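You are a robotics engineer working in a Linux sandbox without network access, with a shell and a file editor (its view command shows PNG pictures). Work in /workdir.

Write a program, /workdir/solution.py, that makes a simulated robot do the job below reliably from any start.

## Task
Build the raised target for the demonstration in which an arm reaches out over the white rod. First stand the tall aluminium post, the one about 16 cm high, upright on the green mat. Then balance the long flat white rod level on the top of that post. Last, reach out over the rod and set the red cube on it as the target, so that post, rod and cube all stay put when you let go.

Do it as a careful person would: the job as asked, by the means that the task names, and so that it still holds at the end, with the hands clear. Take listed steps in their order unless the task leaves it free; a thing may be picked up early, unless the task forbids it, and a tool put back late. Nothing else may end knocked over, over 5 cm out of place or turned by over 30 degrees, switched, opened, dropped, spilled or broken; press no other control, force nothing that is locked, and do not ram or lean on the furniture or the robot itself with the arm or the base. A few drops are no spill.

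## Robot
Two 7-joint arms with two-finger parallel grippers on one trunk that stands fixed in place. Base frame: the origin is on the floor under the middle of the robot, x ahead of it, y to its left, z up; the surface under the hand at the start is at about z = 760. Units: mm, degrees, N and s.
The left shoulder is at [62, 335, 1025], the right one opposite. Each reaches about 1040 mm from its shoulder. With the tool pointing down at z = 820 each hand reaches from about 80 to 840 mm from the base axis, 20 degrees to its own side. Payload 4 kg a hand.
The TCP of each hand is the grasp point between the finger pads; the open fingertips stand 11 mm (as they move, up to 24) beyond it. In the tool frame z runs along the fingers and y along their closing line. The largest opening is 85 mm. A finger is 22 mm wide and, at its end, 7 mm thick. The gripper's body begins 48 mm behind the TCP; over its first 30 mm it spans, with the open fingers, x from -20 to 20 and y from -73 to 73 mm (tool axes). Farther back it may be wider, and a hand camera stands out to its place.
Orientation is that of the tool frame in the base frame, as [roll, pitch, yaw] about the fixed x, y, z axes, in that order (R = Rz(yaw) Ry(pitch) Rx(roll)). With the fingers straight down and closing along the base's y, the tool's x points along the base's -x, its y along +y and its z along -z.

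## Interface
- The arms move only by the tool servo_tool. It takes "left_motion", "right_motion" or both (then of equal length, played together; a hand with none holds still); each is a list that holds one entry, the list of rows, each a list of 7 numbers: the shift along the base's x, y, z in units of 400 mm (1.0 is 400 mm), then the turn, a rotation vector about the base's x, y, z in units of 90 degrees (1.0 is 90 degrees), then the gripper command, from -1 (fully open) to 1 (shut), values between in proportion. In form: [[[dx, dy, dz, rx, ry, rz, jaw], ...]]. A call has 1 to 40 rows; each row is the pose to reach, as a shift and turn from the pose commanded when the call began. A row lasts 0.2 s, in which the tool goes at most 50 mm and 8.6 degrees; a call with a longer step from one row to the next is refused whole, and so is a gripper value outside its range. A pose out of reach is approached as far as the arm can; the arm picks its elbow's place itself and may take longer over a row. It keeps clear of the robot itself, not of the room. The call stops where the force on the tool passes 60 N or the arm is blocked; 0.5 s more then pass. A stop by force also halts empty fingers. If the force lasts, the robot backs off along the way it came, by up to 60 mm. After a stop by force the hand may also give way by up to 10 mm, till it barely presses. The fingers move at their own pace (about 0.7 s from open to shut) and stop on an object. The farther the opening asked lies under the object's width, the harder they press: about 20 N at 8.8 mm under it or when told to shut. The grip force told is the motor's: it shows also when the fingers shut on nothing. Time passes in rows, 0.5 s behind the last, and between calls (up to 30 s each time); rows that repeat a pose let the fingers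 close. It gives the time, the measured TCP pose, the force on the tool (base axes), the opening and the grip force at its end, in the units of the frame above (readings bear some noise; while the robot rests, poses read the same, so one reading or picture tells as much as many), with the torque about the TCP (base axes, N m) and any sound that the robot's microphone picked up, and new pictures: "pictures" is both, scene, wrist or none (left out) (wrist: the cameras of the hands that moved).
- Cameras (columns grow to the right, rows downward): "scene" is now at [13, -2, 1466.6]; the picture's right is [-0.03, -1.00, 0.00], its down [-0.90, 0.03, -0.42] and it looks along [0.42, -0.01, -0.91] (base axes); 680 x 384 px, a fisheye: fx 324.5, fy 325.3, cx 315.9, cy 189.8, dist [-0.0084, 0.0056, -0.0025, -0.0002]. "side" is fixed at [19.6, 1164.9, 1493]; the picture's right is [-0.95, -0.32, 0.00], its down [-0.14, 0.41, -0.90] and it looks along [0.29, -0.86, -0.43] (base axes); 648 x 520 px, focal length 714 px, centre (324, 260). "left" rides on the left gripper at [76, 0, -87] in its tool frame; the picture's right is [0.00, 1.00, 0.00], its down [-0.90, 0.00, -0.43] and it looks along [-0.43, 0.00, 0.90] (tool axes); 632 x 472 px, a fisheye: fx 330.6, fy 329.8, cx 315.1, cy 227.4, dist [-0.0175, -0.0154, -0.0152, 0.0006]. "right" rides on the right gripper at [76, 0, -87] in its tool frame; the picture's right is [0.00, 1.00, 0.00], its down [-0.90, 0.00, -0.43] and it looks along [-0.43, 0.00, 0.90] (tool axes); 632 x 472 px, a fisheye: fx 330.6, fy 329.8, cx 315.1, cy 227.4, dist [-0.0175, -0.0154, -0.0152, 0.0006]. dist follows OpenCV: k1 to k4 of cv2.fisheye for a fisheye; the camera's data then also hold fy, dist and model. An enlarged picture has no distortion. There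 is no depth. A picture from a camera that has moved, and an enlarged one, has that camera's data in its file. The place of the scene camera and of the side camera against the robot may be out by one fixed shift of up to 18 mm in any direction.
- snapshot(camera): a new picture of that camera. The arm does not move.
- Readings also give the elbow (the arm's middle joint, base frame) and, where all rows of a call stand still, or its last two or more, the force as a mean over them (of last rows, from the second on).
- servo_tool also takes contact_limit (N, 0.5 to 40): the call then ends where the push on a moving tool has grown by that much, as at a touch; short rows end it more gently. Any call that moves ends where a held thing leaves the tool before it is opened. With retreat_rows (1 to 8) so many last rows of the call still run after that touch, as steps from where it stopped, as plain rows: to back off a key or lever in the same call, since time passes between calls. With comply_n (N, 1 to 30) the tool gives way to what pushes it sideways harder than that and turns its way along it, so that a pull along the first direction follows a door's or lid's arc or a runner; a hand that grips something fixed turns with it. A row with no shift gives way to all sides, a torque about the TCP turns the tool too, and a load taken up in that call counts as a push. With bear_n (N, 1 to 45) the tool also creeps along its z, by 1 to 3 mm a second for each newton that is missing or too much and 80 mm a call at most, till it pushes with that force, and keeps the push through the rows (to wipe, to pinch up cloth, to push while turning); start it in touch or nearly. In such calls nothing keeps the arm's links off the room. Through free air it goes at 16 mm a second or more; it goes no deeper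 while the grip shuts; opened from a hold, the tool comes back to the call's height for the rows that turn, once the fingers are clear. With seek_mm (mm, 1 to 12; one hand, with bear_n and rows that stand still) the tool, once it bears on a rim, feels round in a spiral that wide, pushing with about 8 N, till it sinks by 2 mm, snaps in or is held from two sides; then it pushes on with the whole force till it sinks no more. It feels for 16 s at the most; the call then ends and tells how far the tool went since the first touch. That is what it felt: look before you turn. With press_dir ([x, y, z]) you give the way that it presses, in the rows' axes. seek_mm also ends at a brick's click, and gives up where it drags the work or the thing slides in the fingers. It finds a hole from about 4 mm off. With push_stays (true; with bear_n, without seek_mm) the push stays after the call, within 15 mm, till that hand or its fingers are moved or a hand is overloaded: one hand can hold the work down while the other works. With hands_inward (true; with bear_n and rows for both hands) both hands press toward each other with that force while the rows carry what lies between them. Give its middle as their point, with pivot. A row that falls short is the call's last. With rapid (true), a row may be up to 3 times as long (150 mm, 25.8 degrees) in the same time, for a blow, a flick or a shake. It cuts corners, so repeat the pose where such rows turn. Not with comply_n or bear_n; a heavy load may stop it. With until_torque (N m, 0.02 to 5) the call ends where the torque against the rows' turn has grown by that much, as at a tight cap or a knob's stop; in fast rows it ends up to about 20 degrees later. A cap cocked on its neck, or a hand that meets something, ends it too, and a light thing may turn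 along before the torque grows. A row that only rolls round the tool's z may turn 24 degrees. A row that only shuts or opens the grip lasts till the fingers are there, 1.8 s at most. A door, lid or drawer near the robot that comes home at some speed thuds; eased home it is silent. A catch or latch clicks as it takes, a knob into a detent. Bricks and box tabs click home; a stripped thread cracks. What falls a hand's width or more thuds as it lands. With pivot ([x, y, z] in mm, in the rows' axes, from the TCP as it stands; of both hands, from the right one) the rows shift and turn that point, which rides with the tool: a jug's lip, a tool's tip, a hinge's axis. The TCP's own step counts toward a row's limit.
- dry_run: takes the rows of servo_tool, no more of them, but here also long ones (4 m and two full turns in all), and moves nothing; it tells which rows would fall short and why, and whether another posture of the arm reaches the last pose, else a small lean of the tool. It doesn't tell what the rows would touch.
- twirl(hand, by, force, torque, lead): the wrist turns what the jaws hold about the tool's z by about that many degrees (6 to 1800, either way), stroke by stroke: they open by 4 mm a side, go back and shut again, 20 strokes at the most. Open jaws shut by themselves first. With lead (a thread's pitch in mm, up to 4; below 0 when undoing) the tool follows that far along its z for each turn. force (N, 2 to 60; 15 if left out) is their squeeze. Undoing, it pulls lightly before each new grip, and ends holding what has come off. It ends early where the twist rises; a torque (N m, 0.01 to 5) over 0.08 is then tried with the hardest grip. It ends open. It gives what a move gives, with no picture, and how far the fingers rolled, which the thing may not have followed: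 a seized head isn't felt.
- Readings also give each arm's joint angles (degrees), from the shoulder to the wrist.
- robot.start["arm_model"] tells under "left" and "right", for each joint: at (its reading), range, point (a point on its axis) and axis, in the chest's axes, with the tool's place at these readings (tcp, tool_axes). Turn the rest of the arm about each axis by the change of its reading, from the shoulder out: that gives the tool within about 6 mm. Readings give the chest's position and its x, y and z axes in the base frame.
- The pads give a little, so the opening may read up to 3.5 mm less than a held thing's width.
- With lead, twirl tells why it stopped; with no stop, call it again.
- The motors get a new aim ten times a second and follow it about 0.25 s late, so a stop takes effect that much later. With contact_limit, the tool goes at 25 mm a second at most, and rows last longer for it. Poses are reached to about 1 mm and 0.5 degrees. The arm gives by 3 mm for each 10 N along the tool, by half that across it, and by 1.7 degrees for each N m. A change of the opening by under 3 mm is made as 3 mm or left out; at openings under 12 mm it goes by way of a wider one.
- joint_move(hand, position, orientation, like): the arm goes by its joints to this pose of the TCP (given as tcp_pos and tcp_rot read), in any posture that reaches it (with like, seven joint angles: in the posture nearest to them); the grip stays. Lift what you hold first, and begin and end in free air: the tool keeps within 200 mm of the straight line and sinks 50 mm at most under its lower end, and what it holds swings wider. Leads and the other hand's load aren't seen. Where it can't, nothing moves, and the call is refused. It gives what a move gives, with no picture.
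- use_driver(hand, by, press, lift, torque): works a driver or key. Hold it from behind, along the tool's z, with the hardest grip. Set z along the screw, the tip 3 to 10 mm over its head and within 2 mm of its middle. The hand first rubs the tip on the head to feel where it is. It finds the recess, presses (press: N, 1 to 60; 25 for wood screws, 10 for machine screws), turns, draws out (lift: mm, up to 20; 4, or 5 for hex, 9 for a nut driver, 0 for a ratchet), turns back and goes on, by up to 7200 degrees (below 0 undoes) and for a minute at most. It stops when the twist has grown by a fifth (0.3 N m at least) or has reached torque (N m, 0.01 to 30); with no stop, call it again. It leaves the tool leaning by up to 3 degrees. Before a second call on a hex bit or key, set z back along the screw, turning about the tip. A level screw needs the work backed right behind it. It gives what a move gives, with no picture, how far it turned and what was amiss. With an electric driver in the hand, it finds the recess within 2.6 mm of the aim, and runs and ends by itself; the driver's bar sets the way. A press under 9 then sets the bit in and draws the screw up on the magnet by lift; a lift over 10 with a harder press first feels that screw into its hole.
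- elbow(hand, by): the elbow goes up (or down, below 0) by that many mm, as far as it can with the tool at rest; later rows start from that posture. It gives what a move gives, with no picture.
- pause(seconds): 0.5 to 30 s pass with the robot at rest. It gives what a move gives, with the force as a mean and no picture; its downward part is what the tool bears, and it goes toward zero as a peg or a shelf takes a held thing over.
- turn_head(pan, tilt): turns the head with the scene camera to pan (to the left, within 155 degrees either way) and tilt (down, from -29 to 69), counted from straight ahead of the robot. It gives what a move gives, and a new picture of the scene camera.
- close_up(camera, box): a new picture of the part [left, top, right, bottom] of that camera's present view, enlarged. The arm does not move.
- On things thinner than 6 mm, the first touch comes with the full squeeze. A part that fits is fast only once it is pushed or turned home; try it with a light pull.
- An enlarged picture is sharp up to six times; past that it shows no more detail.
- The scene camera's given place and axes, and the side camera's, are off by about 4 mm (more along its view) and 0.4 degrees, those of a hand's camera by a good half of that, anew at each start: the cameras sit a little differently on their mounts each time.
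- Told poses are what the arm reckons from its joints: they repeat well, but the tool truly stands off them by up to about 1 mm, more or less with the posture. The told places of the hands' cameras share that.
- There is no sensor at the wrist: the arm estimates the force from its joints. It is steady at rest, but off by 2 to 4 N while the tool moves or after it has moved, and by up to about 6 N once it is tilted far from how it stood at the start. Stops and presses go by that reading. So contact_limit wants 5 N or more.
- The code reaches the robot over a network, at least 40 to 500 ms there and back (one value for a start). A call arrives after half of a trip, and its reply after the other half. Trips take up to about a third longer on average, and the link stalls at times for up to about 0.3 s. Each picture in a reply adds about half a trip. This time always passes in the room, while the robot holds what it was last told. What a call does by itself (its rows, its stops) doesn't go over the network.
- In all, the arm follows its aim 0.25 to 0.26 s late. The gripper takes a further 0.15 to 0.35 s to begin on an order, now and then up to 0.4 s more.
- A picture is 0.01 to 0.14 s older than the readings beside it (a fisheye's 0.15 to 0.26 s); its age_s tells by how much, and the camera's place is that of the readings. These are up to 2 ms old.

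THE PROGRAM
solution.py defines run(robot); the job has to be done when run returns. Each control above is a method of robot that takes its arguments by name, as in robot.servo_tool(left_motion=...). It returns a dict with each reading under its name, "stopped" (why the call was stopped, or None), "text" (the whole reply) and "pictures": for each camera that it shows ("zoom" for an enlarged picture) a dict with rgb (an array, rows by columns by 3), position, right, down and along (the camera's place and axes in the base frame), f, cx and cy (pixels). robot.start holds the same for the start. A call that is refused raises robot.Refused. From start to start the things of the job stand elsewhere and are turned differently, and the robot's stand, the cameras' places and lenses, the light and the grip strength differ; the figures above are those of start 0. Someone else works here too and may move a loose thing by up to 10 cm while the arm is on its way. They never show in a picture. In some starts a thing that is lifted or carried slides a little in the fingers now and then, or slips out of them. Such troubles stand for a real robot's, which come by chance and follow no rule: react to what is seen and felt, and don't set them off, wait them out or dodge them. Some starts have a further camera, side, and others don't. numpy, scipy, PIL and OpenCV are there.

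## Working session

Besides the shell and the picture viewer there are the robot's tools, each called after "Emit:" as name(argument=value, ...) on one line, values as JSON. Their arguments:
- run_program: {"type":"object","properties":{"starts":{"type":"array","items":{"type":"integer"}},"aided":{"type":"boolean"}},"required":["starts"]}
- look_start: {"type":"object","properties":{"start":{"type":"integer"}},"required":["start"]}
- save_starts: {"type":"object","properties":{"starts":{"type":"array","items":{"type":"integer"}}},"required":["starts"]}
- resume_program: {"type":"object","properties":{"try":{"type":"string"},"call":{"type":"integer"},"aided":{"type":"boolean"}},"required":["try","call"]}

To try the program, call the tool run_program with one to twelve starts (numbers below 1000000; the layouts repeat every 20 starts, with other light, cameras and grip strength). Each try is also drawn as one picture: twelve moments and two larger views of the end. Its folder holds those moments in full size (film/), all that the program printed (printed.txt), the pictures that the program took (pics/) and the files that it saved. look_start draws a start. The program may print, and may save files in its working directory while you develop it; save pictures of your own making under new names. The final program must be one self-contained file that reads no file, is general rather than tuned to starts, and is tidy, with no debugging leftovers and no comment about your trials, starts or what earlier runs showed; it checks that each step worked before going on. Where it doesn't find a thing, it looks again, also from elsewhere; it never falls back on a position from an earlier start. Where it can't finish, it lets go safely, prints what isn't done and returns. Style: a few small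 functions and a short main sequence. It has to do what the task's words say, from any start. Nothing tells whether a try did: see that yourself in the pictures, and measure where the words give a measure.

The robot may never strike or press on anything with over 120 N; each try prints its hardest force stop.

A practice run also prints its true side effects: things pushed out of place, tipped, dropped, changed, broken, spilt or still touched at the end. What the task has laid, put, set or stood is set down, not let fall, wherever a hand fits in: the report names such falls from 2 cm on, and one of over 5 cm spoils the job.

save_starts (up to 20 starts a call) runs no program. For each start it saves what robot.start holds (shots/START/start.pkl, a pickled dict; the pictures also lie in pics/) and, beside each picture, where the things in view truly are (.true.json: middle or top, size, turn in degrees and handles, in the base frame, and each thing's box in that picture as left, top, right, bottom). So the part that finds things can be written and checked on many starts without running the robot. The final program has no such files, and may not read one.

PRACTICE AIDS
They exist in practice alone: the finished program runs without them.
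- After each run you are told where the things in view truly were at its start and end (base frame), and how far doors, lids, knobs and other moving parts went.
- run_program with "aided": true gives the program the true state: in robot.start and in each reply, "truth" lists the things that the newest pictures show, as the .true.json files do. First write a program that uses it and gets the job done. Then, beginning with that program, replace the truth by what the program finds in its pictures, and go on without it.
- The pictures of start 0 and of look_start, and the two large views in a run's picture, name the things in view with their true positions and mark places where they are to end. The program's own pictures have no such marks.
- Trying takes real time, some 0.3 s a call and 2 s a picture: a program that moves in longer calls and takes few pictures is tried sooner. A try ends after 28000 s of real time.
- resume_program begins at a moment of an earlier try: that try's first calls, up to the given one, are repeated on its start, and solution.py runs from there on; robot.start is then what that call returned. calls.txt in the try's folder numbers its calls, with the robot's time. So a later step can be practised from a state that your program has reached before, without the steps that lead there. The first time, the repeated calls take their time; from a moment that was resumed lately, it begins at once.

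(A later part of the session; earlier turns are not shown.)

```bash
cd /workdir && cat dev/mk.sh && sed -n 1,360p dev/core.py
```

```text
#!/bin/sh
cd /workdir; cat dev/core.py dev/wrapper.py "$@" > solution.py; python -m py_compile solution.py && wc -l dev/core.py
"""Stand the post on the mat, balance the rod on the post and set the cube on the rod.

A pose is [x, y, z, yaw, pitch] in mm and degrees, the pitch tipping the top toward the yaw.
A hand's x points to its camera and its z up the wrist; the rod is long in x, the post in z.
"""
import collections
import contextlib
import itertools

import cv2
import numpy as np
from numpy.linalg import norm
from scipy.spatial.transform import Rotation

TABLE, MAT, TRAVEL_HEIGHT = 760.0, 763.0, 1040.0
WORK_MIDDLE, WORK_EXTENT = np.array([630.0, 20, TABLE]), np.array([440, 460])
SHOULDERS = {"right": np.array([62.0, -335, 1025]), "left": np.array([62.0, 335, 1025])}
SIZES = {"post": np.array([40, 40, 160]), "rod": np.array([454, 40, 8]), "cube": np.array([30, 30, 30])}
SUPPORTS = {"rod": "post", "cube": "rod"}
PITCHES = {"post": [(0, 0), (90, 90)], "rod": [(0, 0), (2, 40)], "cube": [(0, 0)]}
LEANS = {"post": (-60, -45, -30, 0, 20, 40, 55, 70, 85), "rod": (0, 12, 24), "cube": (0, 15, 30, 45, 55)}
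ATTEMPTS = 14
RANDOM = np.random.default_rng(0)


class Setback(Exception):
    """A step did not work, and the table has to be looked at anew."""


def require(condition, complaint):
    if not condition:
        raise Setback(complaint)


# Poses

def wrap(angle, period=360):
    return (angle + period / 2) % period - period / 2


def axes(pose):
    return Rotation.from_euler("yz", pose[..., :2:-1], degrees=True)


def shifted(pose, own=(0, 0, 0), up=0):
    return np.r_[pose[:3] + axes(pose).apply(own) + [0, 0, up], pose[3:]]


def at_height(pose, z):
    return np.r_[pose[:2], z, pose[3:]]


def offset(pose, origin):
    return axes(origin).inv().apply(pose[..., :3] - origin[:3])


def carried(rider, old, new):
    """Where the rider gets to as something fixed to it goes from the old pose to the new."""
    return np.r_[shifted(new, offset(rider, old))[:3], rider[3:] + new[3:] - old[3:]]


def apart(a, b):
    return norm(a[..., :2] - b[..., :2], axis=-1)


def half_height(kind, pitch):
    length, _, height = SIZES[kind]
    return (length * np.abs(np.sin(np.radians(pitch))) + height * np.abs(np.cos(np.radians(pitch)))) / 2


def corners(kind, pose, margin):
    box = np.array(list(itertools.product((-1, 1), repeat=3))) * (SIZES[kind] / 2 + margin)
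    return pose[:3] + axes(pose).apply(box)


def lies(pose):
    return abs(pose[4]) > 60


def namings(kind, pose):
    """The poses that a symmetric thing has all at once."""
    if kind == "rod":
        return [pose, np.r_[pose[:3], pose[3] + 180, -pose[4]]]
    if lies(pose):
        return [np.r_[pose[:3], pose[3] + turn, pitch] for turn in (0, 180) for pitch in (90, -90)]
    return [pose + [0, 0, 0, turn, 0] for turn in (0, 90, 180, 270)]


# Vision: the edges of a thing's known shape are fitted to those in a picture

def edge(line, normal, spacing, behind=(0, 0, 0), signed=True):
    """Samples of a line with its bright side on the left, seen while `behind` faces away.

    The shorter the normal of its face, the less the line counts when it is seen at a slant.
    """
    rows = []
    for a, b in zip(np.array(line[:-1], float), np.array(line[1:], float)):
        count = max(1, round(norm(b - a) / spacing))
        rows += [[*(a + (b - a) * (i + 0.5) / count), *(b - a) / norm(b - a), *normal, *behind, signed]
                 for i in range(count)]
    return np.array(rows)


def copies(edges, axis, angles):
    turns = [Rotation.from_euler(axis, angle, degrees=True) for angle in angles]
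    return np.vstack([np.c_[turn.apply(edges[:, :12].reshape(-1, 3)).reshape(-1, 12), edges[:, 12]]
                      for turn in turns])


def post_edges():
    slot = [(20, -4.1), (15.7, -4.1), (15.7, -10), (13.2, -10), (7.8, -4.4)]
    slot += [(x, -y) for x, y in slot[::-1]]
    hole = [(12.8, 12.8), (12.8, 17.8), (17.8, 17.8), (17.8, 12.8), (12.8, 12.8)]
    bore = [(0, 3.4), (2.4, 2.4), (3.4, 0)]
    end = [edge([(x, y, 80) for x, y in line], (0, 0, 0.17), 4) for line in (slot, hole, bore)]
    side = [edge([(20, -4.1, -78), (20, -4.1, 78)], (1, 0, 0), 6),
            edge([(20, 19.6, -78), (20, 19.6, 78)], (1, 0, 0), 12, signed=False),
            edge([(20, -19, 80), (20, -5, 80)], (1, 0, 0), 3, signed=False),
            edge([(20, 5, 80), (20, 19, 80)], (1, 0, 0), 3, signed=False)]
    return copies(copies(np.vstack(end + side), "z", (0, 90, 180, 270)), "x", (0, 180))


def foot_edges():
    """What shows of the post under the rod."""
    edges = post_edges()
    height, upright, signed = edges[:, 2], np.abs(edges[:, 5]) > 0.9, edges[:, 12] > 0
    return edges[(upright & (height < 40)) | ((height < -79) & ~signed)]


def rod_edges():
    """The flanks and ends of the bright band that the rod is from afar."""
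    side = edge([(-205, -17, 0), (205, -17, 0)], (0, 0, 1), 5)
    return copies(np.vstack([side, end_edges()]), "z", (0, 180))


def end_edges():
    return edge([(227, -16, -1), (227, 16, -1)], (0, 0, 1), 1.6)


def rim_edges():
    """The rod's sharp rims around its middle."""
    return copies(edge([(-90, -20, 4), (90, -20, 4)], (0, 0, 1), 3), "z", (0, 180))


def cube_edges():
    outline = edge([(-13, -14.8, 14.8), (13, -14.8, 14.8)], (0, 0, 1), 4, behind=(0, -1, 0))
    face = copies(outline, "z", (0, 90, 180, 270))
    return np.vstack([copies(face, "x", (0, 90, 180, 270)), copies(face, "y", (90, 270))])


Model = collections.namedtuple("Model", "name kind edges blurs least_score")
Fit = collections.namedtuple("Fit", "margin pose")
SEARCH_LIMITS = {"post": (20, 20, 20, 20), "rod": (100, 14, 14, 3), "cube": (12, 12, 10, 45)}
MODELS = {model.name: model for model in (
    Model("post", "post", post_edges(), (2.5, 1.2, 0.5), 0.42),
    Model("post's foot", "post", foot_edges(), (2.5, 1.2, 0.5), 0.5),
    Model("rod", "rod", rod_edges(), (4, 3), 0.52),
    Model("rod's middle", "rod", rim_edges(), (1, 0.5), 0.3),
    Model("rod's end", "rod", end_edges(), (3, 1), 0.6),
    Model("cube", "cube", cube_edges(), (2.5, 1.2, 0.5), 0.48))}


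def camera_axes(picture):
    return np.array([picture["right"], picture["down"], picture["along"]])


def pixels(picture, x, y, z):
    """Columns and rows of points that are given in the camera's axes."""
    if picture.get("model") == "fisheye":
        radius = np.sqrt(x * x + y * y) + 1e-6
        angle = np.arctan2(radius, z)
        scale = angle * np.polyval(np.float32([*picture["dist"][::-1], 1]), angle * angle) / radius
    else:
        scale = 1 / np.maximum(z, 1)
    return (picture["cx"] + picture["f"] * x * scale,
            picture["cy"] + picture.get("fy", picture["f"]) * y * scale)


def project(picture, points):
    local = (points - picture["position"]) @ camera_axes(picture).T
    return np.stack(pixels(picture, *np.moveaxis(local, -1, 0)), -1).astype(np.float32)


def sample(image, picture, points):
    return cv2.remap(np.float32(image), project(picture, points), None, cv2.INTER_LINEAR)


def snapshot(robot, camera):
    return dict(robot.snapshot(camera=camera)["pictures"][camera], camera=camera)


def enlarged(robot, picture, points):
    """A close-up of the part of a snapshot that shows the points."""
    spots, size = project(picture, points), np.array(picture["rgb"].shape[1::-1])
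    box = np.r_[np.clip(spots.min(0), 0, size - 40), np.clip(spots.max(0), 40, size)]
    return robot.close_up(camera=picture["camera"], box=box.astype(int).tolist())["pictures"]["zoom"]


def colours(picture):
    """Where a picture has the green of the mat, and its brightness."""
    r, g, b = np.moveaxis(cv2.GaussianBlur(np.float32(picture["rgb"]), (0, 0), 1), -1, 0)
    return (g > 1.5 * r + 8) & (g > 0.75 * b), r + g + b


def looks_like_metal(picture, pose):
    green, brightness = colours(picture)
    body = pose[:3] + axes(pose).apply(RANDOM.uniform(-0.45, 0.45, (400, 3)) * SIZES["post"])
    return sample(green | (brightness < 40), picture, body[None]).mean() < 0.4


def edge_field(picture, model, pose, blur_mm):
    """The gradient of redness or brightness, scaled so that faint edges count almost as much as strong ones."""
    r, g, b = np.moveaxis(np.float32(picture["rgb"]), -1, 0)
    if model.kind == "cube":
        image = 0.15 * np.clip(2.5 * (r - np.maximum(g, b)) / (r + 12) - 0.3, 0, 1)
    else:
        image = np.log(r + g + b + 45)
    blur = max(0.9, blur_mm * picture["f"] / norm(pose[:3] - picture["position"]))
    field = blur * np.dstack(np.gradient(cv2.GaussianBlur(image, (0, 0), blur))[::-1])
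    peak = cv2.dilate(norm(field, axis=2), np.ones((2 * int(blur) + 3,) * 2))
    return np.float32(field / (peak[..., None] + 0.008))


def match(picture, field, model, poses, samples=None):
    """For each pose, how well the edges lie on those of the picture: 1 at best, 0 by chance."""
    edges = np.random.default_rng(0).permutation(model.edges)[:samples]
    turn = np.float32(camera_axes(picture) @ axes(poses).as_matrix()).swapaxes(0, 1)
    centre = np.float32(camera_axes(picture) @ (poses[:, :3] - picture["position"]).T)[..., None]
    point, tangent, normal, behind = (turn @ np.float32(edges[:, i:i + 3].T) for i in (0, 3, 6, 9))
    point += centre
    u, v = pixels(picture, *point)
    du, dv = np.subtract(pixels(picture, *(point + tangent)), (u, v))
    gu, gv = np.moveaxis(cv2.remap(field, u, v, cv2.INTER_LINEAR), -1, 0)
    across, along = (gu * dv - gv * du, gu * du + gv * dv) / (np.sqrt(du * du + dv * dv) + 1e-6)
    if model.name == "rod":
        return np.minimum(across[:, edges[:, 1] > 0].mean(1), across[:, edges[:, 1] < 0].mean(1))
    fit = np.where(edges[:, 12] > 0, across, np.abs(across) - np.abs(along))
    sight = point / norm(centre, axis=0)
    weight = np.clip(-5 * (sight * normal).sum(0), 0, 1) * ((sight * behind).sum(0) >= 0)
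    return (fit * weight).sum(1) / (weight.sum(1) + 1e-6)


def scattered(pose, offsets):
    """The poses at these offsets (along, across, up, yaw, pitch) from a pose."""
    turn = Rotation.from_euler("z", pose[3], degrees=True)
    return pose + np.c_[turn.apply(offsets[:, :3]), offsets[:, 3:]]


def refine(picture, model, guess, limits):
    """The best fit within the limits (along, across, up, yaw, pitch)."""
    mean, cover = np.zeros(5), np.eye(5) / 4
    for blur in model.blurs:
        field = edge_field(picture, model, guess, blur)
        cover = cover + np.eye(5) / 200
        for count in (1000, 160, 160, 160, 160, 160):
            trials = np.clip(RANDOM.multivariate_normal(mean, cover, count), -1, 1)
            best = trials[match(picture, field, model, scattered(guess, trials * limits)).argsort()[-16:]]
            cover = 0.3 * cover + 0.7 * (best - mean).T @ (best - mean) / len(best)
            mean = best.mean(0)
    pose = scattered(guess, mean[None] * limits)
    plausible = not lies(guess) or looks_like_metal(picture, pose[0])
    return Fit(plausible * match(picture, field, model, pose)[0] - model.least_score, pose[0])


def measure(picture, name, guess, limits):
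    fit = refine(picture, MODELS[name], guess, limits)
    require(fit.margin > 0, f"the {name} is not where it was expected")
    return fit.pose


def ranked(fits):
    return sorted(fits, key=lambda fit: -fit.margin)


def distinct(kind, poses):
    """Drops each pose that is close to an earlier one."""
    while len(poses):
        yield poses[0]
        poses = poses[(np.abs(offset(poses, poses[0])) > SIZES[kind] / 2 + 10).any(1)]


def shortlist(picture, model, poses):
    """The few distinct ones among many poses that fit the picture best."""
    field = edge_field(picture, model, poses.mean(0), model.blurs[0])
    for samples, keep in ((24 if model.kind == "rod" else 48, 2000), (300, 300)):
        parts = np.array_split(poses, len(poses) // 1000 + 1)
        scores = np.concatenate([match(picture, field, model, part, samples) for part in parts])
        poses = poses[scores.argsort()[:-keep:-1]]
    return itertools.islice(distinct(model.kind, poses), 4)


def search(robot, picture, kind, floor, extent, pitches):
    """The best fit of a thing resting within extent of the point floor, as judged in close-ups."""
    model, count = MODELS[kind], 200000
    pitch = RANDOM.uniform(*pitches, count)
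    poses = np.c_[floor[:2] + extent * RANDOM.uniform(-1, 1, (count, 2)), floor[2] + half_height(kind, pitch),
                  RANDOM.uniform(-180, 180, count), pitch]
    limits = np.r_[SEARCH_LIMITS[kind], min(5, np.ptp(pitches))]
    fits = ranked(refine(picture, model, guess, limits) for guess in shortlist(picture, model, poses))
    rivals = np.array([fit.pose for fit in fits if fit.margin > fits[0].margin - 0.1])
    margin, pose = ranked(refine(enlarged(robot, picture, corners(kind, guess, 50)), model, guess, limits / 2)
                          for guess in distinct(kind, rivals))[0]
    ray = pose[:3] - picture["position"]
    return Fit(margin, pose + np.r_[ray * (floor[2] + half_height(kind, pose[4]) - pose[2]) / ray[2], 0, 0])


def centred(robot, picture, rod):
    """The rod's pose, set along its length by close-ups of its ends."""
    fits = [refine(enlarged(robot, picture, corners("cube", shifted(pose, (227, 0, 0)), 45)),
                   MODELS["rod's end"], pose, (25, 0, 0, 0, 0)) for pose in namings("rod", rod)]
    middles = np.array([fit.pose[:3] for fit in fits if fit.margin > 0])
    require(len(middles) and norm(middles[0] - middles[-1]) < 14, "the ends of the rod are unclear")
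    return np.r_[middles.mean(0), rod[3:]]


# Arms

class Hand:
    """One arm, moved from pose to pose."""

    def __init__(self, robot, name):
        self.robot, self.name, self.shoulder = robot, name, SHOULDERS[name]
        self.opening, self.taken_at = 85, None
        self.pose = np.array([0, 0, 0, -120 * np.sign(self.shoulder[1]), 0])
        self.note(robot.start)

    def note(self, reply):
        tool = Rotation.from_euler("xyz", reply[self.name + "_tcp_rot"], degrees=True)
        self.turn = tool * Rotation.from_euler("x", 180, degrees=True)
        m = self.turn.as_matrix()
        yaw, pitch = np.degrees(np.arctan2([-m[0, 1], -m[2, 0]], [m[1, 1], m[2, 2]]))
        self.pose = np.r_[reply[self.name + "_tcp_pos"], self.pose[3] + wrap(yaw - self.pose[3]), pitch]
        self.width, self.elbow = reply[self.name + "_gripper_width"], reply[self.name + "_elbow"]

    def look(self):
        """A picture from the hand's camera, without the rows that its own palm fills."""
        picture = snapshot(self.robot, self.name)
        palm = project(picture, shifted(self.pose, (18, 0, 48))[:3])
        return dict(picture, rgb=picture["rgb"][:int(palm[1])])

    def motion(self, poses):
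        rows, last = [], np.zeros(3)
        for pose in poses:
            turn = (axes(pose) * self.turn.inv()).as_rotvec(degrees=True)
            last = min(turn, turn * (1 - 360 / max(norm(turn), 1e-6)), key=lambda way: norm(way - last))
            rows.append([*(pose[:3] - self.pose[:3]) / 400, *last / 90, 1 - 2 * self.opening / 85])
        return {self.name + "_motion": [np.array(rows).tolist()]}

    def servo(self, poses, **options):
        """Follows the poses and tells why the arm stopped early, if it did."""
        reply = self.robot.servo_tool(**self.motion(poses), **options)
        self.pose = poses[len(poses) // 2]
        self.note(reply)
        return reply["stopped"]

    def can_follow(self, path):
        poses = [pose for a, b in zip([self.pose] + path, path)
                 for pose in np.linspace(a, b, int(norm((b - a)[3:]) // 45) + 2)[1:]]
        return "fall short" not in self.robot.dry_run(**self.motion(poses))["text"]
```

```bash
cd /workdir && sed -n 360,720p dev/core.py
```

```text
    def move(self, goal, step=45, **options):
        way = goal - self.pose
        count = int(1.5 * max(norm(way[:3]) / step, norm(way[3:]) / 7.5)) + 1
        share = np.linspace(0, 1, count + 1)[1:, None]
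        for poses in np.array_split(self.pose + way * share ** 2 * (3 - 2 * share), (count + 29) // 30):
            stopped = self.servo(poses, **options)
            require(not stopped, stopped)
            if self.elbow[2] < 1020:
                self.note(self.robot.elbow(hand=self.name, by=200))

    def feel(self, expected):
        """Goes straight down to a touch; where that comes early, it tries a little to either side."""
        for aside in (0, 3, -3, 0):
            goal = shifted(expected, (0, aside, 0), up=-14)
            self.move(at_height(goal, min(self.pose[2] + 3, expected[2] + 18)), 20)
            count = int((self.pose[2] - goal[2]) / 1.2) + 1
            touched = self.servo(np.linspace(self.pose, goal, count + 1)[1:], contact_limit=7)
            if self.pose[2] < expected[2] + 4:
                break
        return bool(touched)

    def grip(self, opening):
        self.opening = opening
        self.servo([self.pose] * 4)

    def route(self, goal):
        """Out along the fingers to a safe height, across, and down to the goal."""
        if norm(goal - self.pose) < 70:
            return [goal]
        z = max(TRAVEL_HEIGHT, goal[2])
        out = shifted(self.pose, (0, 0, max(0, z - self.pose[2]) / 2))
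        return [at_height(out, max(out[2], z)), at_height(shifted(goal, (0, 0, (z - goal[2]) / 3)), z), goal]

    def travel(self, goal):
        for pose in self.route(goal):
            if norm(pose - self.pose) > 2:
                self.move(pose)

    def let_go(self, opening):
        self.grip(opening)
        self.taken_at = None
        self.move(shifted(self.pose, (0, 0, 80)), 20)

    def put_back(self):
        """Returns what the hand holds to where it was taken."""
        try:
            if apart(self.taken_at, self.pose) > 10:
                z = max(self.taken_at[2] + 60, self.pose[2] + 20)
                self.move(at_height(self.pose, z), 25)
                self.move(at_height(self.taken_at, z), 30)
            self.feel(self.taken_at)
        finally:
            self.let_go(65)

    def park(self):
        """Moves aside empty-handed, into a posture with the elbow up."""
        if self.taken_at is not None and self.width > 25:
            self.put_back()
        self.taken_at = None
        goal = np.array([380, 580 * np.sign(self.shoulder[1]), 1080, 0, 0])
        if norm(goal - self.pose) > 10:
            self.travel(goal)
            with contextlib.suppress(self.robot.Refused):
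                self.note(self.robot.joint_move(hand=self.name, position=goal[:3].tolist(),
                                                orientation=[180, 0, 0], like=[-38, 13, 0, 88, 0, 78, 38]))


# The table as a whole

class Scene:
    """Where the things are, and which of them have been set down in their places."""

    def __init__(self, robot):
        self.robot, self.hands = robot, [Hand(robot, name) for name in SHOULDERS]
        self.things, self.placed, self.post_foot = {}, {}, np.zeros(5)
        self.grid = np.stack(np.mgrid[350:1120:4, -350:550:4, MAT:MAT + 1], -1)[:, :, 0]

    def survey(self):
        """Looks over the table with the hands clear, and forgets the places that no longer hold."""
        for hand in self.hands:
            hand.park()
        self.robot.turn_head(pan=0, tilt=53)
        self.view = snapshot(self.robot, "scene")
        self.map_table()
        while self.placed and not self.confirm(list(self.placed)[-1]):
            self.placed.popitem()
        self.things = dict(self.placed)
        for kind in self.undone():
            self.find(kind, self.view)

    def undone(self):
        return [kind for kind in SIZES if kind not in self.placed]

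    def confirm(self, kind):
        """Whether a thing is still where it was set down, which vouches for those under it as well."""
        pose = self.placed[kind]
        model = MODELS["post's foot" if kind == "post" else kind]
        fit = refine(enlarged(self.robot, self.view, corners(kind, pose, 70)), model, pose, (30, 30, 15, 5, 0))
        on_mat = self.to_rim.flat[apart(self.grid, fit.pose).argmin()] > 28
        return fit.margin > 0 and (on_mat or kind != "post")

    def find(self, kind, picture):
        """Tries the ways in which a thing may rest, the likelier ones counting more."""
        ways = [(WORK_MIDDLE, WORK_EXTENT, pitches) for pitches in PITCHES[kind]]
        if SUPPORTS.get(kind) in self.placed:
            ways.insert(0, (shifted(self.goal(kind), up=-half_height(kind, 0)), 40, (0, 0)))
        fits = [search(self.robot, picture, kind, *way) for way in ways]
        fits = ranked(Fit(fit.margin - 0.15 * rank, fit.pose) for rank, fit in enumerate(fits) if fit.margin > 0)
        if fits:
            self.things[kind] = fits[0].pose

    def find_from_elsewhere(self, kind):
        for hand, x in itertools.product(self.hands, (600, 400)):
            if kind not in self.things:
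                side = np.sign(hand.shoulder[1])
                hand.travel(np.array([x, 300 * side, 1100, -45 * side, -15]))
                self.find(kind, hand.look())
                hand.park()
        require(kind in self.things, f"the {kind} is nowhere to be seen")

    def map_table(self):
        """Marks dark obstacles in the view, and on a grid how far inside the mat each point is."""
        green, brightness = colours(self.view)
        dark = (brightness < 0.5 * np.median(sample(brightness, self.view, self.grid))) & ~green
        self.obstacles = cv2.GaussianBlur(np.float32(dark), (0, 0), 4)
        mat = cv2.medianBlur(np.uint8(sample(green, self.view, self.grid) > 0.5), 5)
        require(mat.any(), "the green mat is nowhere to be seen")
        cv2.fillConvexPoly(mat, cv2.convexHull(cv2.findNonZero(mat)), 1)
        self.to_rim = 4 * cv2.distanceTransform(mat, cv2.DIST_L2, 5)

    def room(self):
        """On the grid, the distance to the mat's rim or to anything on it but the post."""
        free = np.uint8(colours(self.view)[0])
        outline = cv2.convexHull(np.int32(project(self.view, corners("post", self.things["post"], 10))))
        cv2.fillConvexPoly(free, outline, 1)
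        free = cv2.medianBlur(np.uint8(sample(free, self.view, self.grid) > 0.5), 3)
        return np.minimum(self.to_rim, 4 * cv2.distanceTransform(free, cv2.DIST_L2, 5))

    def goal(self, kind):
        """Where a thing belongs: the post on a free part of the mat in easy reach, the others over it."""
        if kind != "post":
            return shifted(self.placed[SUPPORTS[kind]], up=84 if kind == "rod" else 13)
        cost = np.minimum(*(apart(self.grid, shoulder) for shoulder in SHOULDERS.values()))
        cost += 20 * np.maximum(0, 62 - self.room())
        for other, distance in (("cube", 220), ("rod", 140)):
            if other in self.things:
                cost += np.maximum(0, distance - apart(self.grid, self.things[other]))
        return np.r_[self.grid.reshape(-1, 3)[cost.argmin()] + [0, 0, 80], 0, 0]


# Planning

def grasp(kind, pose, lean):
    """The pose of a hand that holds the thing, leaning back by that angle."""
    cos, sin = np.cos(np.radians(lean)), np.sin(np.radians(lean))
    back, lowest = (0, 32) if kind == "post" else (12 * sin, -4)
    return shifted(pose, (-back, 0, lowest + 24 * cos + 11 * abs(sin)), up=8 * lies(pose)) - [0, 0, 0, 0, lean]


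def lookout(kind, pick):
    """A pose clear above a grasp, from which the hand's camera sees the whole thing."""
    if kind == "rod":
        return np.r_[pick[:2], pick[2] + 265, pick[3], -19]
    return shifted(pick, (0, 0, 105), up=70 * abs(np.sin(np.radians(pick[4]))))


def gap(kind, pose, centres, radii):
    """How far balls stay from a thing."""
    outside = np.maximum(0, np.abs(offset(centres, pose)) - SIZES[kind] / 2)
    return (norm(outside, axis=1) - radii).min()


HAND_BALLS = np.array([(0, side * y, z, r) for side in (-1, 1) for y, z, r in ((39, -8, 13), (49, 28, 22), (45, 60, 28))]
                      + [(0, 0, 110, 42), (-48, 0, 100, 28), (80, 0, 98, 25), (58, 25, 155, 26), (58, -25, 155, 26),
                         (0, 0, 170, 46), (0, 0, 240, 48), (0, 0, 310, 55)], float)


def strain(scene, hand, pose, others):
    """How awkward a hand's pose is: for its reach, the table, the other things and obstacles."""
    centres, radii = pose[:3] + axes(pose).apply(HAND_BALLS[:, :3]), HAND_BALLS[:, 3]
    reach = norm(centres[-1] - hand.shoulder)
    cost = max(0, reach - 680) + 50 * max(0, reach - 730) + max(0, 330 - reach)
    gaps = [gap(kind, scene.things[kind], centres, radii) for kind in others if kind in scene.things]
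    gaps.append((centres[:, 2] - radii - TABLE)[6:].min())
    cost += sum(0.3 * max(0, 30 - each) ** 2 for each in gaps)
    return cost + 20 * sample(scene.obstacles, scene.view, centres[None]).sum()


def facing(hand, pose):
    """The pose with its yaw counted the short way from the arm's direction, and the cost of that twist."""
    ahead = np.degrees(np.arctan2(*(pose[:2] - hand.shoulder[:2])[::-1]))
    twist = wrap(pose[3] - ahead)
    return np.r_[pose[:3], ahead + twist, pose[4]], 0.1 * abs(twist) + 2 * max(0, abs(twist) - 130)


def picks(scene, hand, kind, lean):
    others = set(SIZES) - {kind}
    for pose in namings(kind, scene.things[kind]):
        pose, cost = facing(hand, pose)
        pick = grasp(kind, pose, lean)
        upside_down = lies(pose) and apart(shifted(pose, (0, 0, 80)), scene.post_foot) < apart(pose, scene.post_foot)
        if -88 < pick[4] < 25 and (lean < 0 or not upside_down):
            yield cost + sum(strain(scene, hand, at, others) for at in (pick, lookout(kind, pick))), pose


def places(scene, hand, kind, lean, goal):
    """A lean below zero fetches a fallen post that is too far off to be stood up at once."""
    if lean < 0:
        goal = np.r_[goal[:2], MAT + 20, 0, -90]
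    for turn in range(0, 360, 180 if kind == "cube" else 15):
        pose, cost = facing(hand, goal + [0, 0, 0, turn, 0])
        if kind == "rod":
            cost += 60 * abs(np.cos(np.radians(pose[3])))
            if "cube" in scene.things:
                cost += 2 * max(0, 140 - gap(kind, pose, at_height(scene.things["cube"], pose[2])[None], 0))
        yield cost + strain(scene, hand, shifted(grasp(kind, pose, lean), up=30), ()), pose


def carry_path(hand, kind, pick, place):
    """The hand's way from a grasp to high over its place: toward the robot first, turning last."""
    z = max(pick[2], place[2]) + (80 if kind == "post" else 45)
    overreach = max(0, apart(pick, hand.shoulder) - 930)
    inward = np.r_[(hand.shoulder - pick[:3])[:2] * overreach / apart(pick, hand.shoulder), 0, 0, 0]
    start = shifted(pick + inward, (0, 0, 40 * (kind == "cube")), up=12)
    if kind == "post":
        bend = np.r_[min(start[0], place[0]), start[1], z, (pick[3] + place[3]) / 2, place[4]]
    else:
        if kind == "rod":
            place = shifted(place, (0, 85 * np.sign(offset(hand.shoulder, place)[1]), 0))
        bend = np.r_[place[:2], z, pick[3:]]
    return [start, at_height(start, z), bend, at_height(place, z)]


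def plan(scene, kind, whim):
    """The hand, its lean and the thing's poses before and after, for the easiest way that is in reach."""
    options, goal = [], scene.goal(kind)
    for hand, lean in itertools.product(scene.hands, LEANS[kind]):
        ends = sorted(places(scene, hand, kind, lean, goal), key=lambda option: option[0])[:2]
        for (start_cost, start), (end_cost, end) in itertools.product(picks(scene, hand, kind, lean), ends):
            cost = start_cost + end_cost + 0.15 * abs(end[3] - start[3])
            cost += 300 if lean < 0 else (5 if kind == "rod" else 0.6) * lean
            options.append((cost + whim * RANDOM.random(), hand, lean, start, end))
    for _, hand, lean, start, end in sorted(options, key=lambda option: option[0])[:20]:
        pick, place = grasp(kind, start, lean), grasp(kind, end, lean)
        if hand.can_follow(hand.route(lookout(kind, pick)) + [pick] + carry_path(hand, kind, pick, place) + [place]):
            return hand, lean, start, end
    raise Setback(f"the {kind} is out of reach")


# Steps

def approach(scene, kind, whim):
    """Brings a hand over the thing, planning anew until its camera finds the thing as planned."""
    for _ in range(4):
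        hand, lean, start, end = plan(scene, kind, whim)
        for other in scene.hands:
            if other is not hand:
                other.park()
        hand.opening = 85 if kind == "post" else 68
        hand.travel(lookout(kind, grasp(kind, start, lean)))
        pitch, play = abs(start[4]), 6 if 0 < abs(start[4]) < 90 else 0
        floor = shifted(start, up=-half_height(kind, pitch))
        picture, pitches = hand.look(), (max(0, pitch - play), pitch + play)
        margin, seen = search(scene.robot, picture, kind, floor, 130, pitches)
        require(margin > 0, f"the {kind} is gone from where it was seen")
        scene.things[kind] = seen
        seen = min(namings(kind, seen), key=lambda pose: norm(wrap(pose[3:] - start[3:])))
        seen = np.r_[seen[:3], start[3] + wrap(seen[3] - start[3]), seen[4]]
        if norm(seen - start) < 12:
            return hand, lean, centred(scene.robot, picture, seen) if kind == "rod" else seen, end
    raise Setback(f"the {kind} does not stay in one place")


def take(scene, hand, kind, lean, pose):
    """Closes in on the thing, looking on the way, and grips it. Gives its pose in the grip."""
    model, limits = ("rod's middle", (0, 10, 6, 3, 0)) if kind == "rod" else (kind, (7, 7, 7, 6, 0))
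    hand.move(shifted(grasp(kind, pose, lean), (0, 0, 55)), 30)
    pose = at_height(measure(hand.look(), model, pose, limits), pose[2])
    pick = grasp(kind, pose, lean)
    hand.move(shifted(pick, up=10 * (kind == "rod")), contact_limit=8)
    measure(hand.look(), model, pose, limits)
    if kind == "rod":
        hand.grip(56)
        hand.move(shifted(hand.pose, up=3.5) if hand.feel(pick) else pick)
    require(norm(hand.pose - pick) < 9, f"the hand does not get to the {kind}")
    hand.grip(0)
    if abs(hand.width - SIZES[kind][1]) > 4:
        hand.let_go(70)
        raise Setback(f"the grip on the {kind} failed")
    hand.taken_at = hand.pose
    return np.r_[shifted(pose, (0, offset(hand.pose, pose)[1], 0))[:3], hand.pose[3], pose[4]]


def put(scene, hand, kind, held, end):
    """Lowers the held thing by feel onto its place and lets go."""
    if kind == "post" and not lies(end):
        held = measure(hand.look(), "post", held, (12, 4, 14, 3, 12))
    elif kind == "rod":
        post = scene.placed.pop("post")
        end = np.r_[measure(hand.look(), "post", post, (10, 10, 8, 6, 0))[:2], end[2:]]
        scene.placed["post"] = np.r_[end[:2], post[2:]]
    place = carried(hand.pose, held, end)
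    hand.move(at_height(place, hand.pose[2]), 20)
    require(apart(hand.pose, place) < 4, f"the place for the {kind} is out of reach")
    require(hand.feel(place) and hand.pose[2] < place[2] + 14, f"the {kind} does not come to rest on its place")
    require(hand.width > 25, f"the {kind} slipped out")
    left = at_height(carried(end, place, hand.pose), end[2])
    hand.let_go(SIZES[kind][1] + 24)
    if not lies(end):
        scene.placed[kind] = np.r_[left[:4], 0]


def transfer(scene, kind, whim):
    scene.find_from_elsewhere(kind)
    hand, lean, start, end = approach(scene, kind, whim)
    start = take(scene, hand, kind, lean, start)
    pick, foot = hand.pose, scene.post_foot if lies(start) else start
    try:
        for pose in carry_path(hand, kind, pick, carried(pick, start, end)):
            hand.move(pose, 22)
    finally:
        if kind == "post":
            scene.post_foot = carried(foot, pick, hand.pose)
    put(scene, hand, kind, carried(start, pick, hand.pose), end)


def run(robot):
    scene, setbacks = Scene(robot), 0
    for attempt in range(ATTEMPTS + 1):
        try:
            scene.survey()
            if not scene.undone() or attempt == ATTEMPTS:
                break
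            transfer(scene, scene.undone()[0], whim=10 * max(0, setbacks - 1))
        except (Setback, robot.Refused) as setback:
            setbacks += 1
            print("Setback:", setback)
    print("Not in place: " + ", ".join(scene.undone()) if scene.undone() else "Post, rod and cube are in place.")
```

```bash
cd /workdir && cat dev/wrapper.py dev/topple.py dev/summ.py dev/tr.py; ls; ls dev
```

```text
# ---- development logging (not part of the final program)
import pickle, sys, time, traceback
np.set_printoptions(suppress=True, precision=1, linewidth=220)
_N = {"post": "aluminium profile post", "rod": "white rod", "cube": "red cube"}
_LOG, _T, _OUT = [], {}, []
def _say(*a): _OUT.append(" ".join(str(x) for x in a))
def _where():
    return ">".join(f.name for f in traceback.extract_stack() if f.name in ("survey", "find_from_elsewhere", "approach", "take", "aim_post", "aim_rod", "aim_cube", "put", "put_back", "park", "confirm", "turn_over"))
class _Proxy:
    def __init__(s, r): s.r = r; s.start = r.start; s.Refused = r.Refused; s.n = 0
    def __getattr__(s, name):
        def call(**k):
            s.n += 1
            r = getattr(s.r, name)(**k)
            for t in r.get("truth") or []:
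                for kind, n in _N.items():
                    if t["name"] == n:
                        new = np.r_[t["centre"], t["yaw"], t["tilt"]]
                        if kind not in _T or np.abs(new - _T[kind]).max() > 1.5: _say("   TRUTH", kind, new)
                        _T[kind] = new
            if name in ("snapshot", "close_up"):
                for c, p in r["pictures"].items():
                    p["id"] = len(_LOG)
                    _LOG.append(dict(tag=_where() + ("_zoom" if c == "zoom" else ""), cam=k["camera"], pic=p, truth=dict(_T), call=s.n,
                                     **{a: b for a, b in r.items() if "tcp" in a or "width" in a}))
            elif name == "dry_run":
                if "fall short" in r["text"]: _say("   dry", list(k)[0], r["text"][:160])
            elif name not in ("turn_head", "pause"):
                h = k.get("hand") or list(k)[0].split("_")[0]
                _say(f"#{s.n} {r['clock']:.1f} {_where()} {name} {h}", np.array(r[h + "_tcp_pos"]), np.array(r[h + "_tcp_rot"]).round(), "w", r[h + "_gripper_width"], "F", np.array(r[h + "_contact_force"]).round(),
                     "e", round(r[h + "_elbow"][2]), "q", np.round(r[h + "_joint angles"]).astype(int), "lim" if "contact_limit" in k else "", (r["stopped"] or "")[:90])
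            return r
        return call
_refine = refine
def refine(picture, model, guess, limits):
    fit = _refine(picture, model, guess, limits)
    kind, pose, err = model.kind, fit.pose, ""
    if kind in _T:
        t = _T[kind]; err = np.r_[offset(pose, np.r_[t[:4], 0]) if kind == "rod" else pose[:3] - t[:3], wrap(pose[3] - t[3], 180 if kind == "rod" else 90)]
    _say(f"   fit {_where()} pic{picture.get('id')} {model.name} {fit.margin + model.least_score:.2f}", pose, "err", err)
    return fit
_centred = centred
def centred(robot, picture, rod):
    out = _centred(robot, picture, rod)
    if "rod" in _T: _say("CENTRED before", offset(rod, np.r_[_T["rod"][:4], 0]), "after", offset(out, np.r_[_T["rod"][:4], 0]))
    return out
_plan = plan
def plan(scene, kind, *a):
    out = _plan(scene, kind, *a); _say("PLAN", kind, out[0].name, *out[1:]); return out
_print = print
def print(*a):
    _say("PRINT", *a); _print(*[str(x)[:110] for x in a])
_run = run
def run(robot):
    try:
        robot = _Proxy(robot)
        if "_before" in globals(): _before(robot)
        _run(robot)
    finally:
        open("log.txt", "w").write("\n".join(_OUT) + "\n")
        for e in _LOG: e["pic"] = dict(e["pic"], rgb=cv2.imencode(".png", e["pic"]["rgb"])[1])
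        pickle.dump(_LOG, open("log.pkl", "wb"))

def _before(robot):
    hands = [Hand(robot, n) for n in SHOULDERS]
    for h in hands: h.park()
    robot.turn_head(pan=0, tilt=53)
    p = _T["post"]; h = hands[0]
    key = int(round(p[0]))
    way = {948: -25, 633: 80, 669: 20, 917: 45, 832: -60, 959: 10, 1008: 60}.get(key, key * 7 % 180 - 90)
    d = np.array([np.cos(np.radians(way)), np.sin(np.radians(way)), 0, 0, 0])
    ahead = np.degrees(np.arctan2(p[1] + 335, p[0] - 62))
    at = np.array([p[0], p[1], 915, (ahead + way) / 2, -50]) - 75 * d
    h.opening = 0; h.travel(at); h.move(at + 95 * d, 20); h.park(); robot.turn_head(pan=0, tilt=53)
    print("toppled", _T["post"])
    robot.start = robot.r.pause(seconds=0.5)
_transfer = transfer
def transfer(scene, kind, whim):
    if kind != "post": raise SystemExit
    _transfer(scene, kind, whim)
ATTEMPTS = 4
_run0 = _run
def _run(robot):
    try: _run0(robot)
    except SystemExit: print("post done", _T["post"])
import sys,re,glob,numpy as np
from collections import defaultdict
for d in sys.argv[1:]:
    L=open(d+'/log.txt').read().split('\n'); best=defaultdict(dict); T={}
    print('==',d)
    for i,l in enumerate(L):
        m=re.match(r"\s+fit (\S+) pic(\d+) (.+?) (-?\d\.\d\d) ",l)
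        if m:
            k=(m[1],m[3]); best[k][m[2]]=max(best[k].get(m[2],-1),float(m[4]))
        m=re.match(r"\s+TRUTH (\w+) \[(.*)\]",l)
        if m: T[m[1]]=np.array(m[2].split(),float)
        if l.startswith('PLAN'): print('  ',re.sub(r'\.\d|(?<=\d)\.| +(?= )','',l))
        if l.startswith('PRINT Setback'):
            prev=[x for x in L[:i] if x.startswith('#')][-1]
            print('   !',l[15:90].replace('the commanded pose is',''),'|',re.sub(' +',' ',prev)[:60],'|',' '.join('%s%s'%(k,v.astype(int).tolist()) for k,v in T.items()))
    print('   scores',' '.join('%s:%s %d-%d'%(k[0][:4],k[1][:6],100*min(v.values()),100*max(v.values())) for k,v in best.items() if k[0]!='survey'))
    if len(T)==3:
        a=np.radians(T['rod'][3]); R=np.array([[np.cos(a),np.sin(a)],[-np.sin(a),np.cos(a)]])
        print('   end: post z/tilt',T['post'][[2,4]],'rod-post',(R@(T['rod'][:2]-T['post'][:2])).round(1),T['rod'][[2,4]],'cube-rod',(R@(T['cube'][:2]-T['rod'][:2])).round(1),T['cube'][[2,4]])
    print('  ',*[re.sub(' +',' ',l) for l in L if l.startswith('CENTRED')])
import sys,re
d,a,b=sys.argv[1],int(sys.argv[2]),int(sys.argv[3]); pat=sys.argv[4] if len(sys.argv)>4 else 'PLAN|PRINT|TRUTH'
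best={};order=[]
for l in open('runs/'+d+'/log.txt'):
    m=re.match(r"\s+fit (approach|take|put) pic(\d+) .*? (-?\d\.\d\d) ",l)
    if m:
        if m[2] not in best: order.append(m[2]); best[m[2]]=(-9,'')
        best[m[2]]=max(best[m[2]],(float(m[3]),l.strip()))
    elif re.search(pat,l): order.append(l.strip()[:150])
for o in order[a:b]: print(re.sub(r'\.\d\b|(?<=\d)\.(?= |\])| +(?= )','',best[o][1] if o in best else o))
__pycache__
dev
pics
runs
shots
solution.py
start0
a.png
aided.py
core.py
core_v1.py
fits.py
geo.py
load.py
lyset.pkl
m_left_0.png
m_left_1.png
m_left_2.png
m_left_3.png
m_right_0.png
m_right_1.png
m_right_2.png
m_right_3.png
m_scene_0.png
m_scene_1.png
m_scene_2.png
m_scene_3.png
m_side_0.png
m_side_1.png
m_side_2.png
m_side_3.png
mk.sh
mont.py
o.txt
o2.txt
ov.py
over.py
postset.pkl
rect.py
rodset.pkl
rodset.py
show.py
summ.py
t1.py
t10.py
t11.py
t2.py
t3.py
t4.py
t5.py
t6.py
t7.py
t8.py
t9.py
tg.py
tl.py
topple.py
tr.py
vis.py
wrapper.py
x1.py
x2.py
```

```bash
cd /workdir && ls runs | tail -20; for d in runs/012*; do echo $d; grep -E "fit survey.* post " $d/log.txt | awk '{print $3,$5}' | sort -k1,1 -k2,2nr | awk '!s[$1]++' | tr '\n' ' '; echo; done
```

```text
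007_start0
007_start10
007_start14
007_start15
008_start15
009_start14
009_start16
009_start17
009_start18
010_start0
010_start16
011_start14
011_start15
011_start16
011_start17
011_start18
012_start14
012_start15
012_start16
012_start17
runs/012_start14
pic0 0.29 pic1 0.13 pic2 0.16 pic20 0.42 pic21 0.15 pic22 0.17 pic23 0.58 pic3 0.18 pic31 0.39 pic32 0.12 pic33 0.16 pic34 0.18 pic35 0.39 pic36 0.00 pic4 0.11 pic5 0.30 pic60 0.39 pic61 0.16 pic62 0.16 pic63 0.17 pic64 0.38 pic78 0.37 pic79 0.16 pic80 0.18 pic81 0.19 pic82 0.11 pic83 0.38 pic84 0.00 
runs/012_start15
pic0 0.44 pic1 0.13 pic15 0.53 pic16 0.15 pic17 0.12 pic18 0.73 pic2 0.06 pic29 0.54 pic3 0.12 pic30 0.16 pic31 0.14 pic32 0.17 pic33 0.74 pic4 0.71 pic44 0.53 pic45 0.10 pic46 0.10 pic47 0.10 pic48 0.74 pic58 0.53 pic59 0.12 pic60 0.16 pic61 0.13 pic62 0.14 pic63 0.73 
runs/012_start16
pic0 0.38 pic1 0.22 pic10 0.12 pic11 0.13 pic12 0.10 pic13 0.67 pic17 0.39 pic18 0.20 pic19 0.11 pic2 0.10 pic20 0.14 pic21 0.07 pic22 0.67 pic27 0.39 pic28 0.20 pic29 0.11 pic3 0.13 pic30 0.17 pic31 0.09 pic32 0.67 pic36 0.39 pic37 0.12 pic38 0.11 pic39 0.15 pic4 0.14 pic40 0.15 pic41 0.68 pic42 0.00 pic5 0.67 pic9 0.39 
runs/012_start17
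pic0 0.39 pic1 0.13 pic13 0.47 pic14 0.13 pic15 0.16 pic16 0.17 pic17 0.12 pic18 0.65 pic2 0.11 pic28 0.48 pic29 0.20 pic3 0.19 pic30 0.13 pic31 0.12 pic32 0.10 pic33 0.63 pic4 0.18 pic44 0.30 pic45 0.14 pic46 0.19 pic47 0.12 pic48 0.11 pic49 0.00 pic5 0.45 pic76 0.48 pic77 0.12 pic78 0.17 pic79 0.15 pic80 0.19 pic81 0.65 
```

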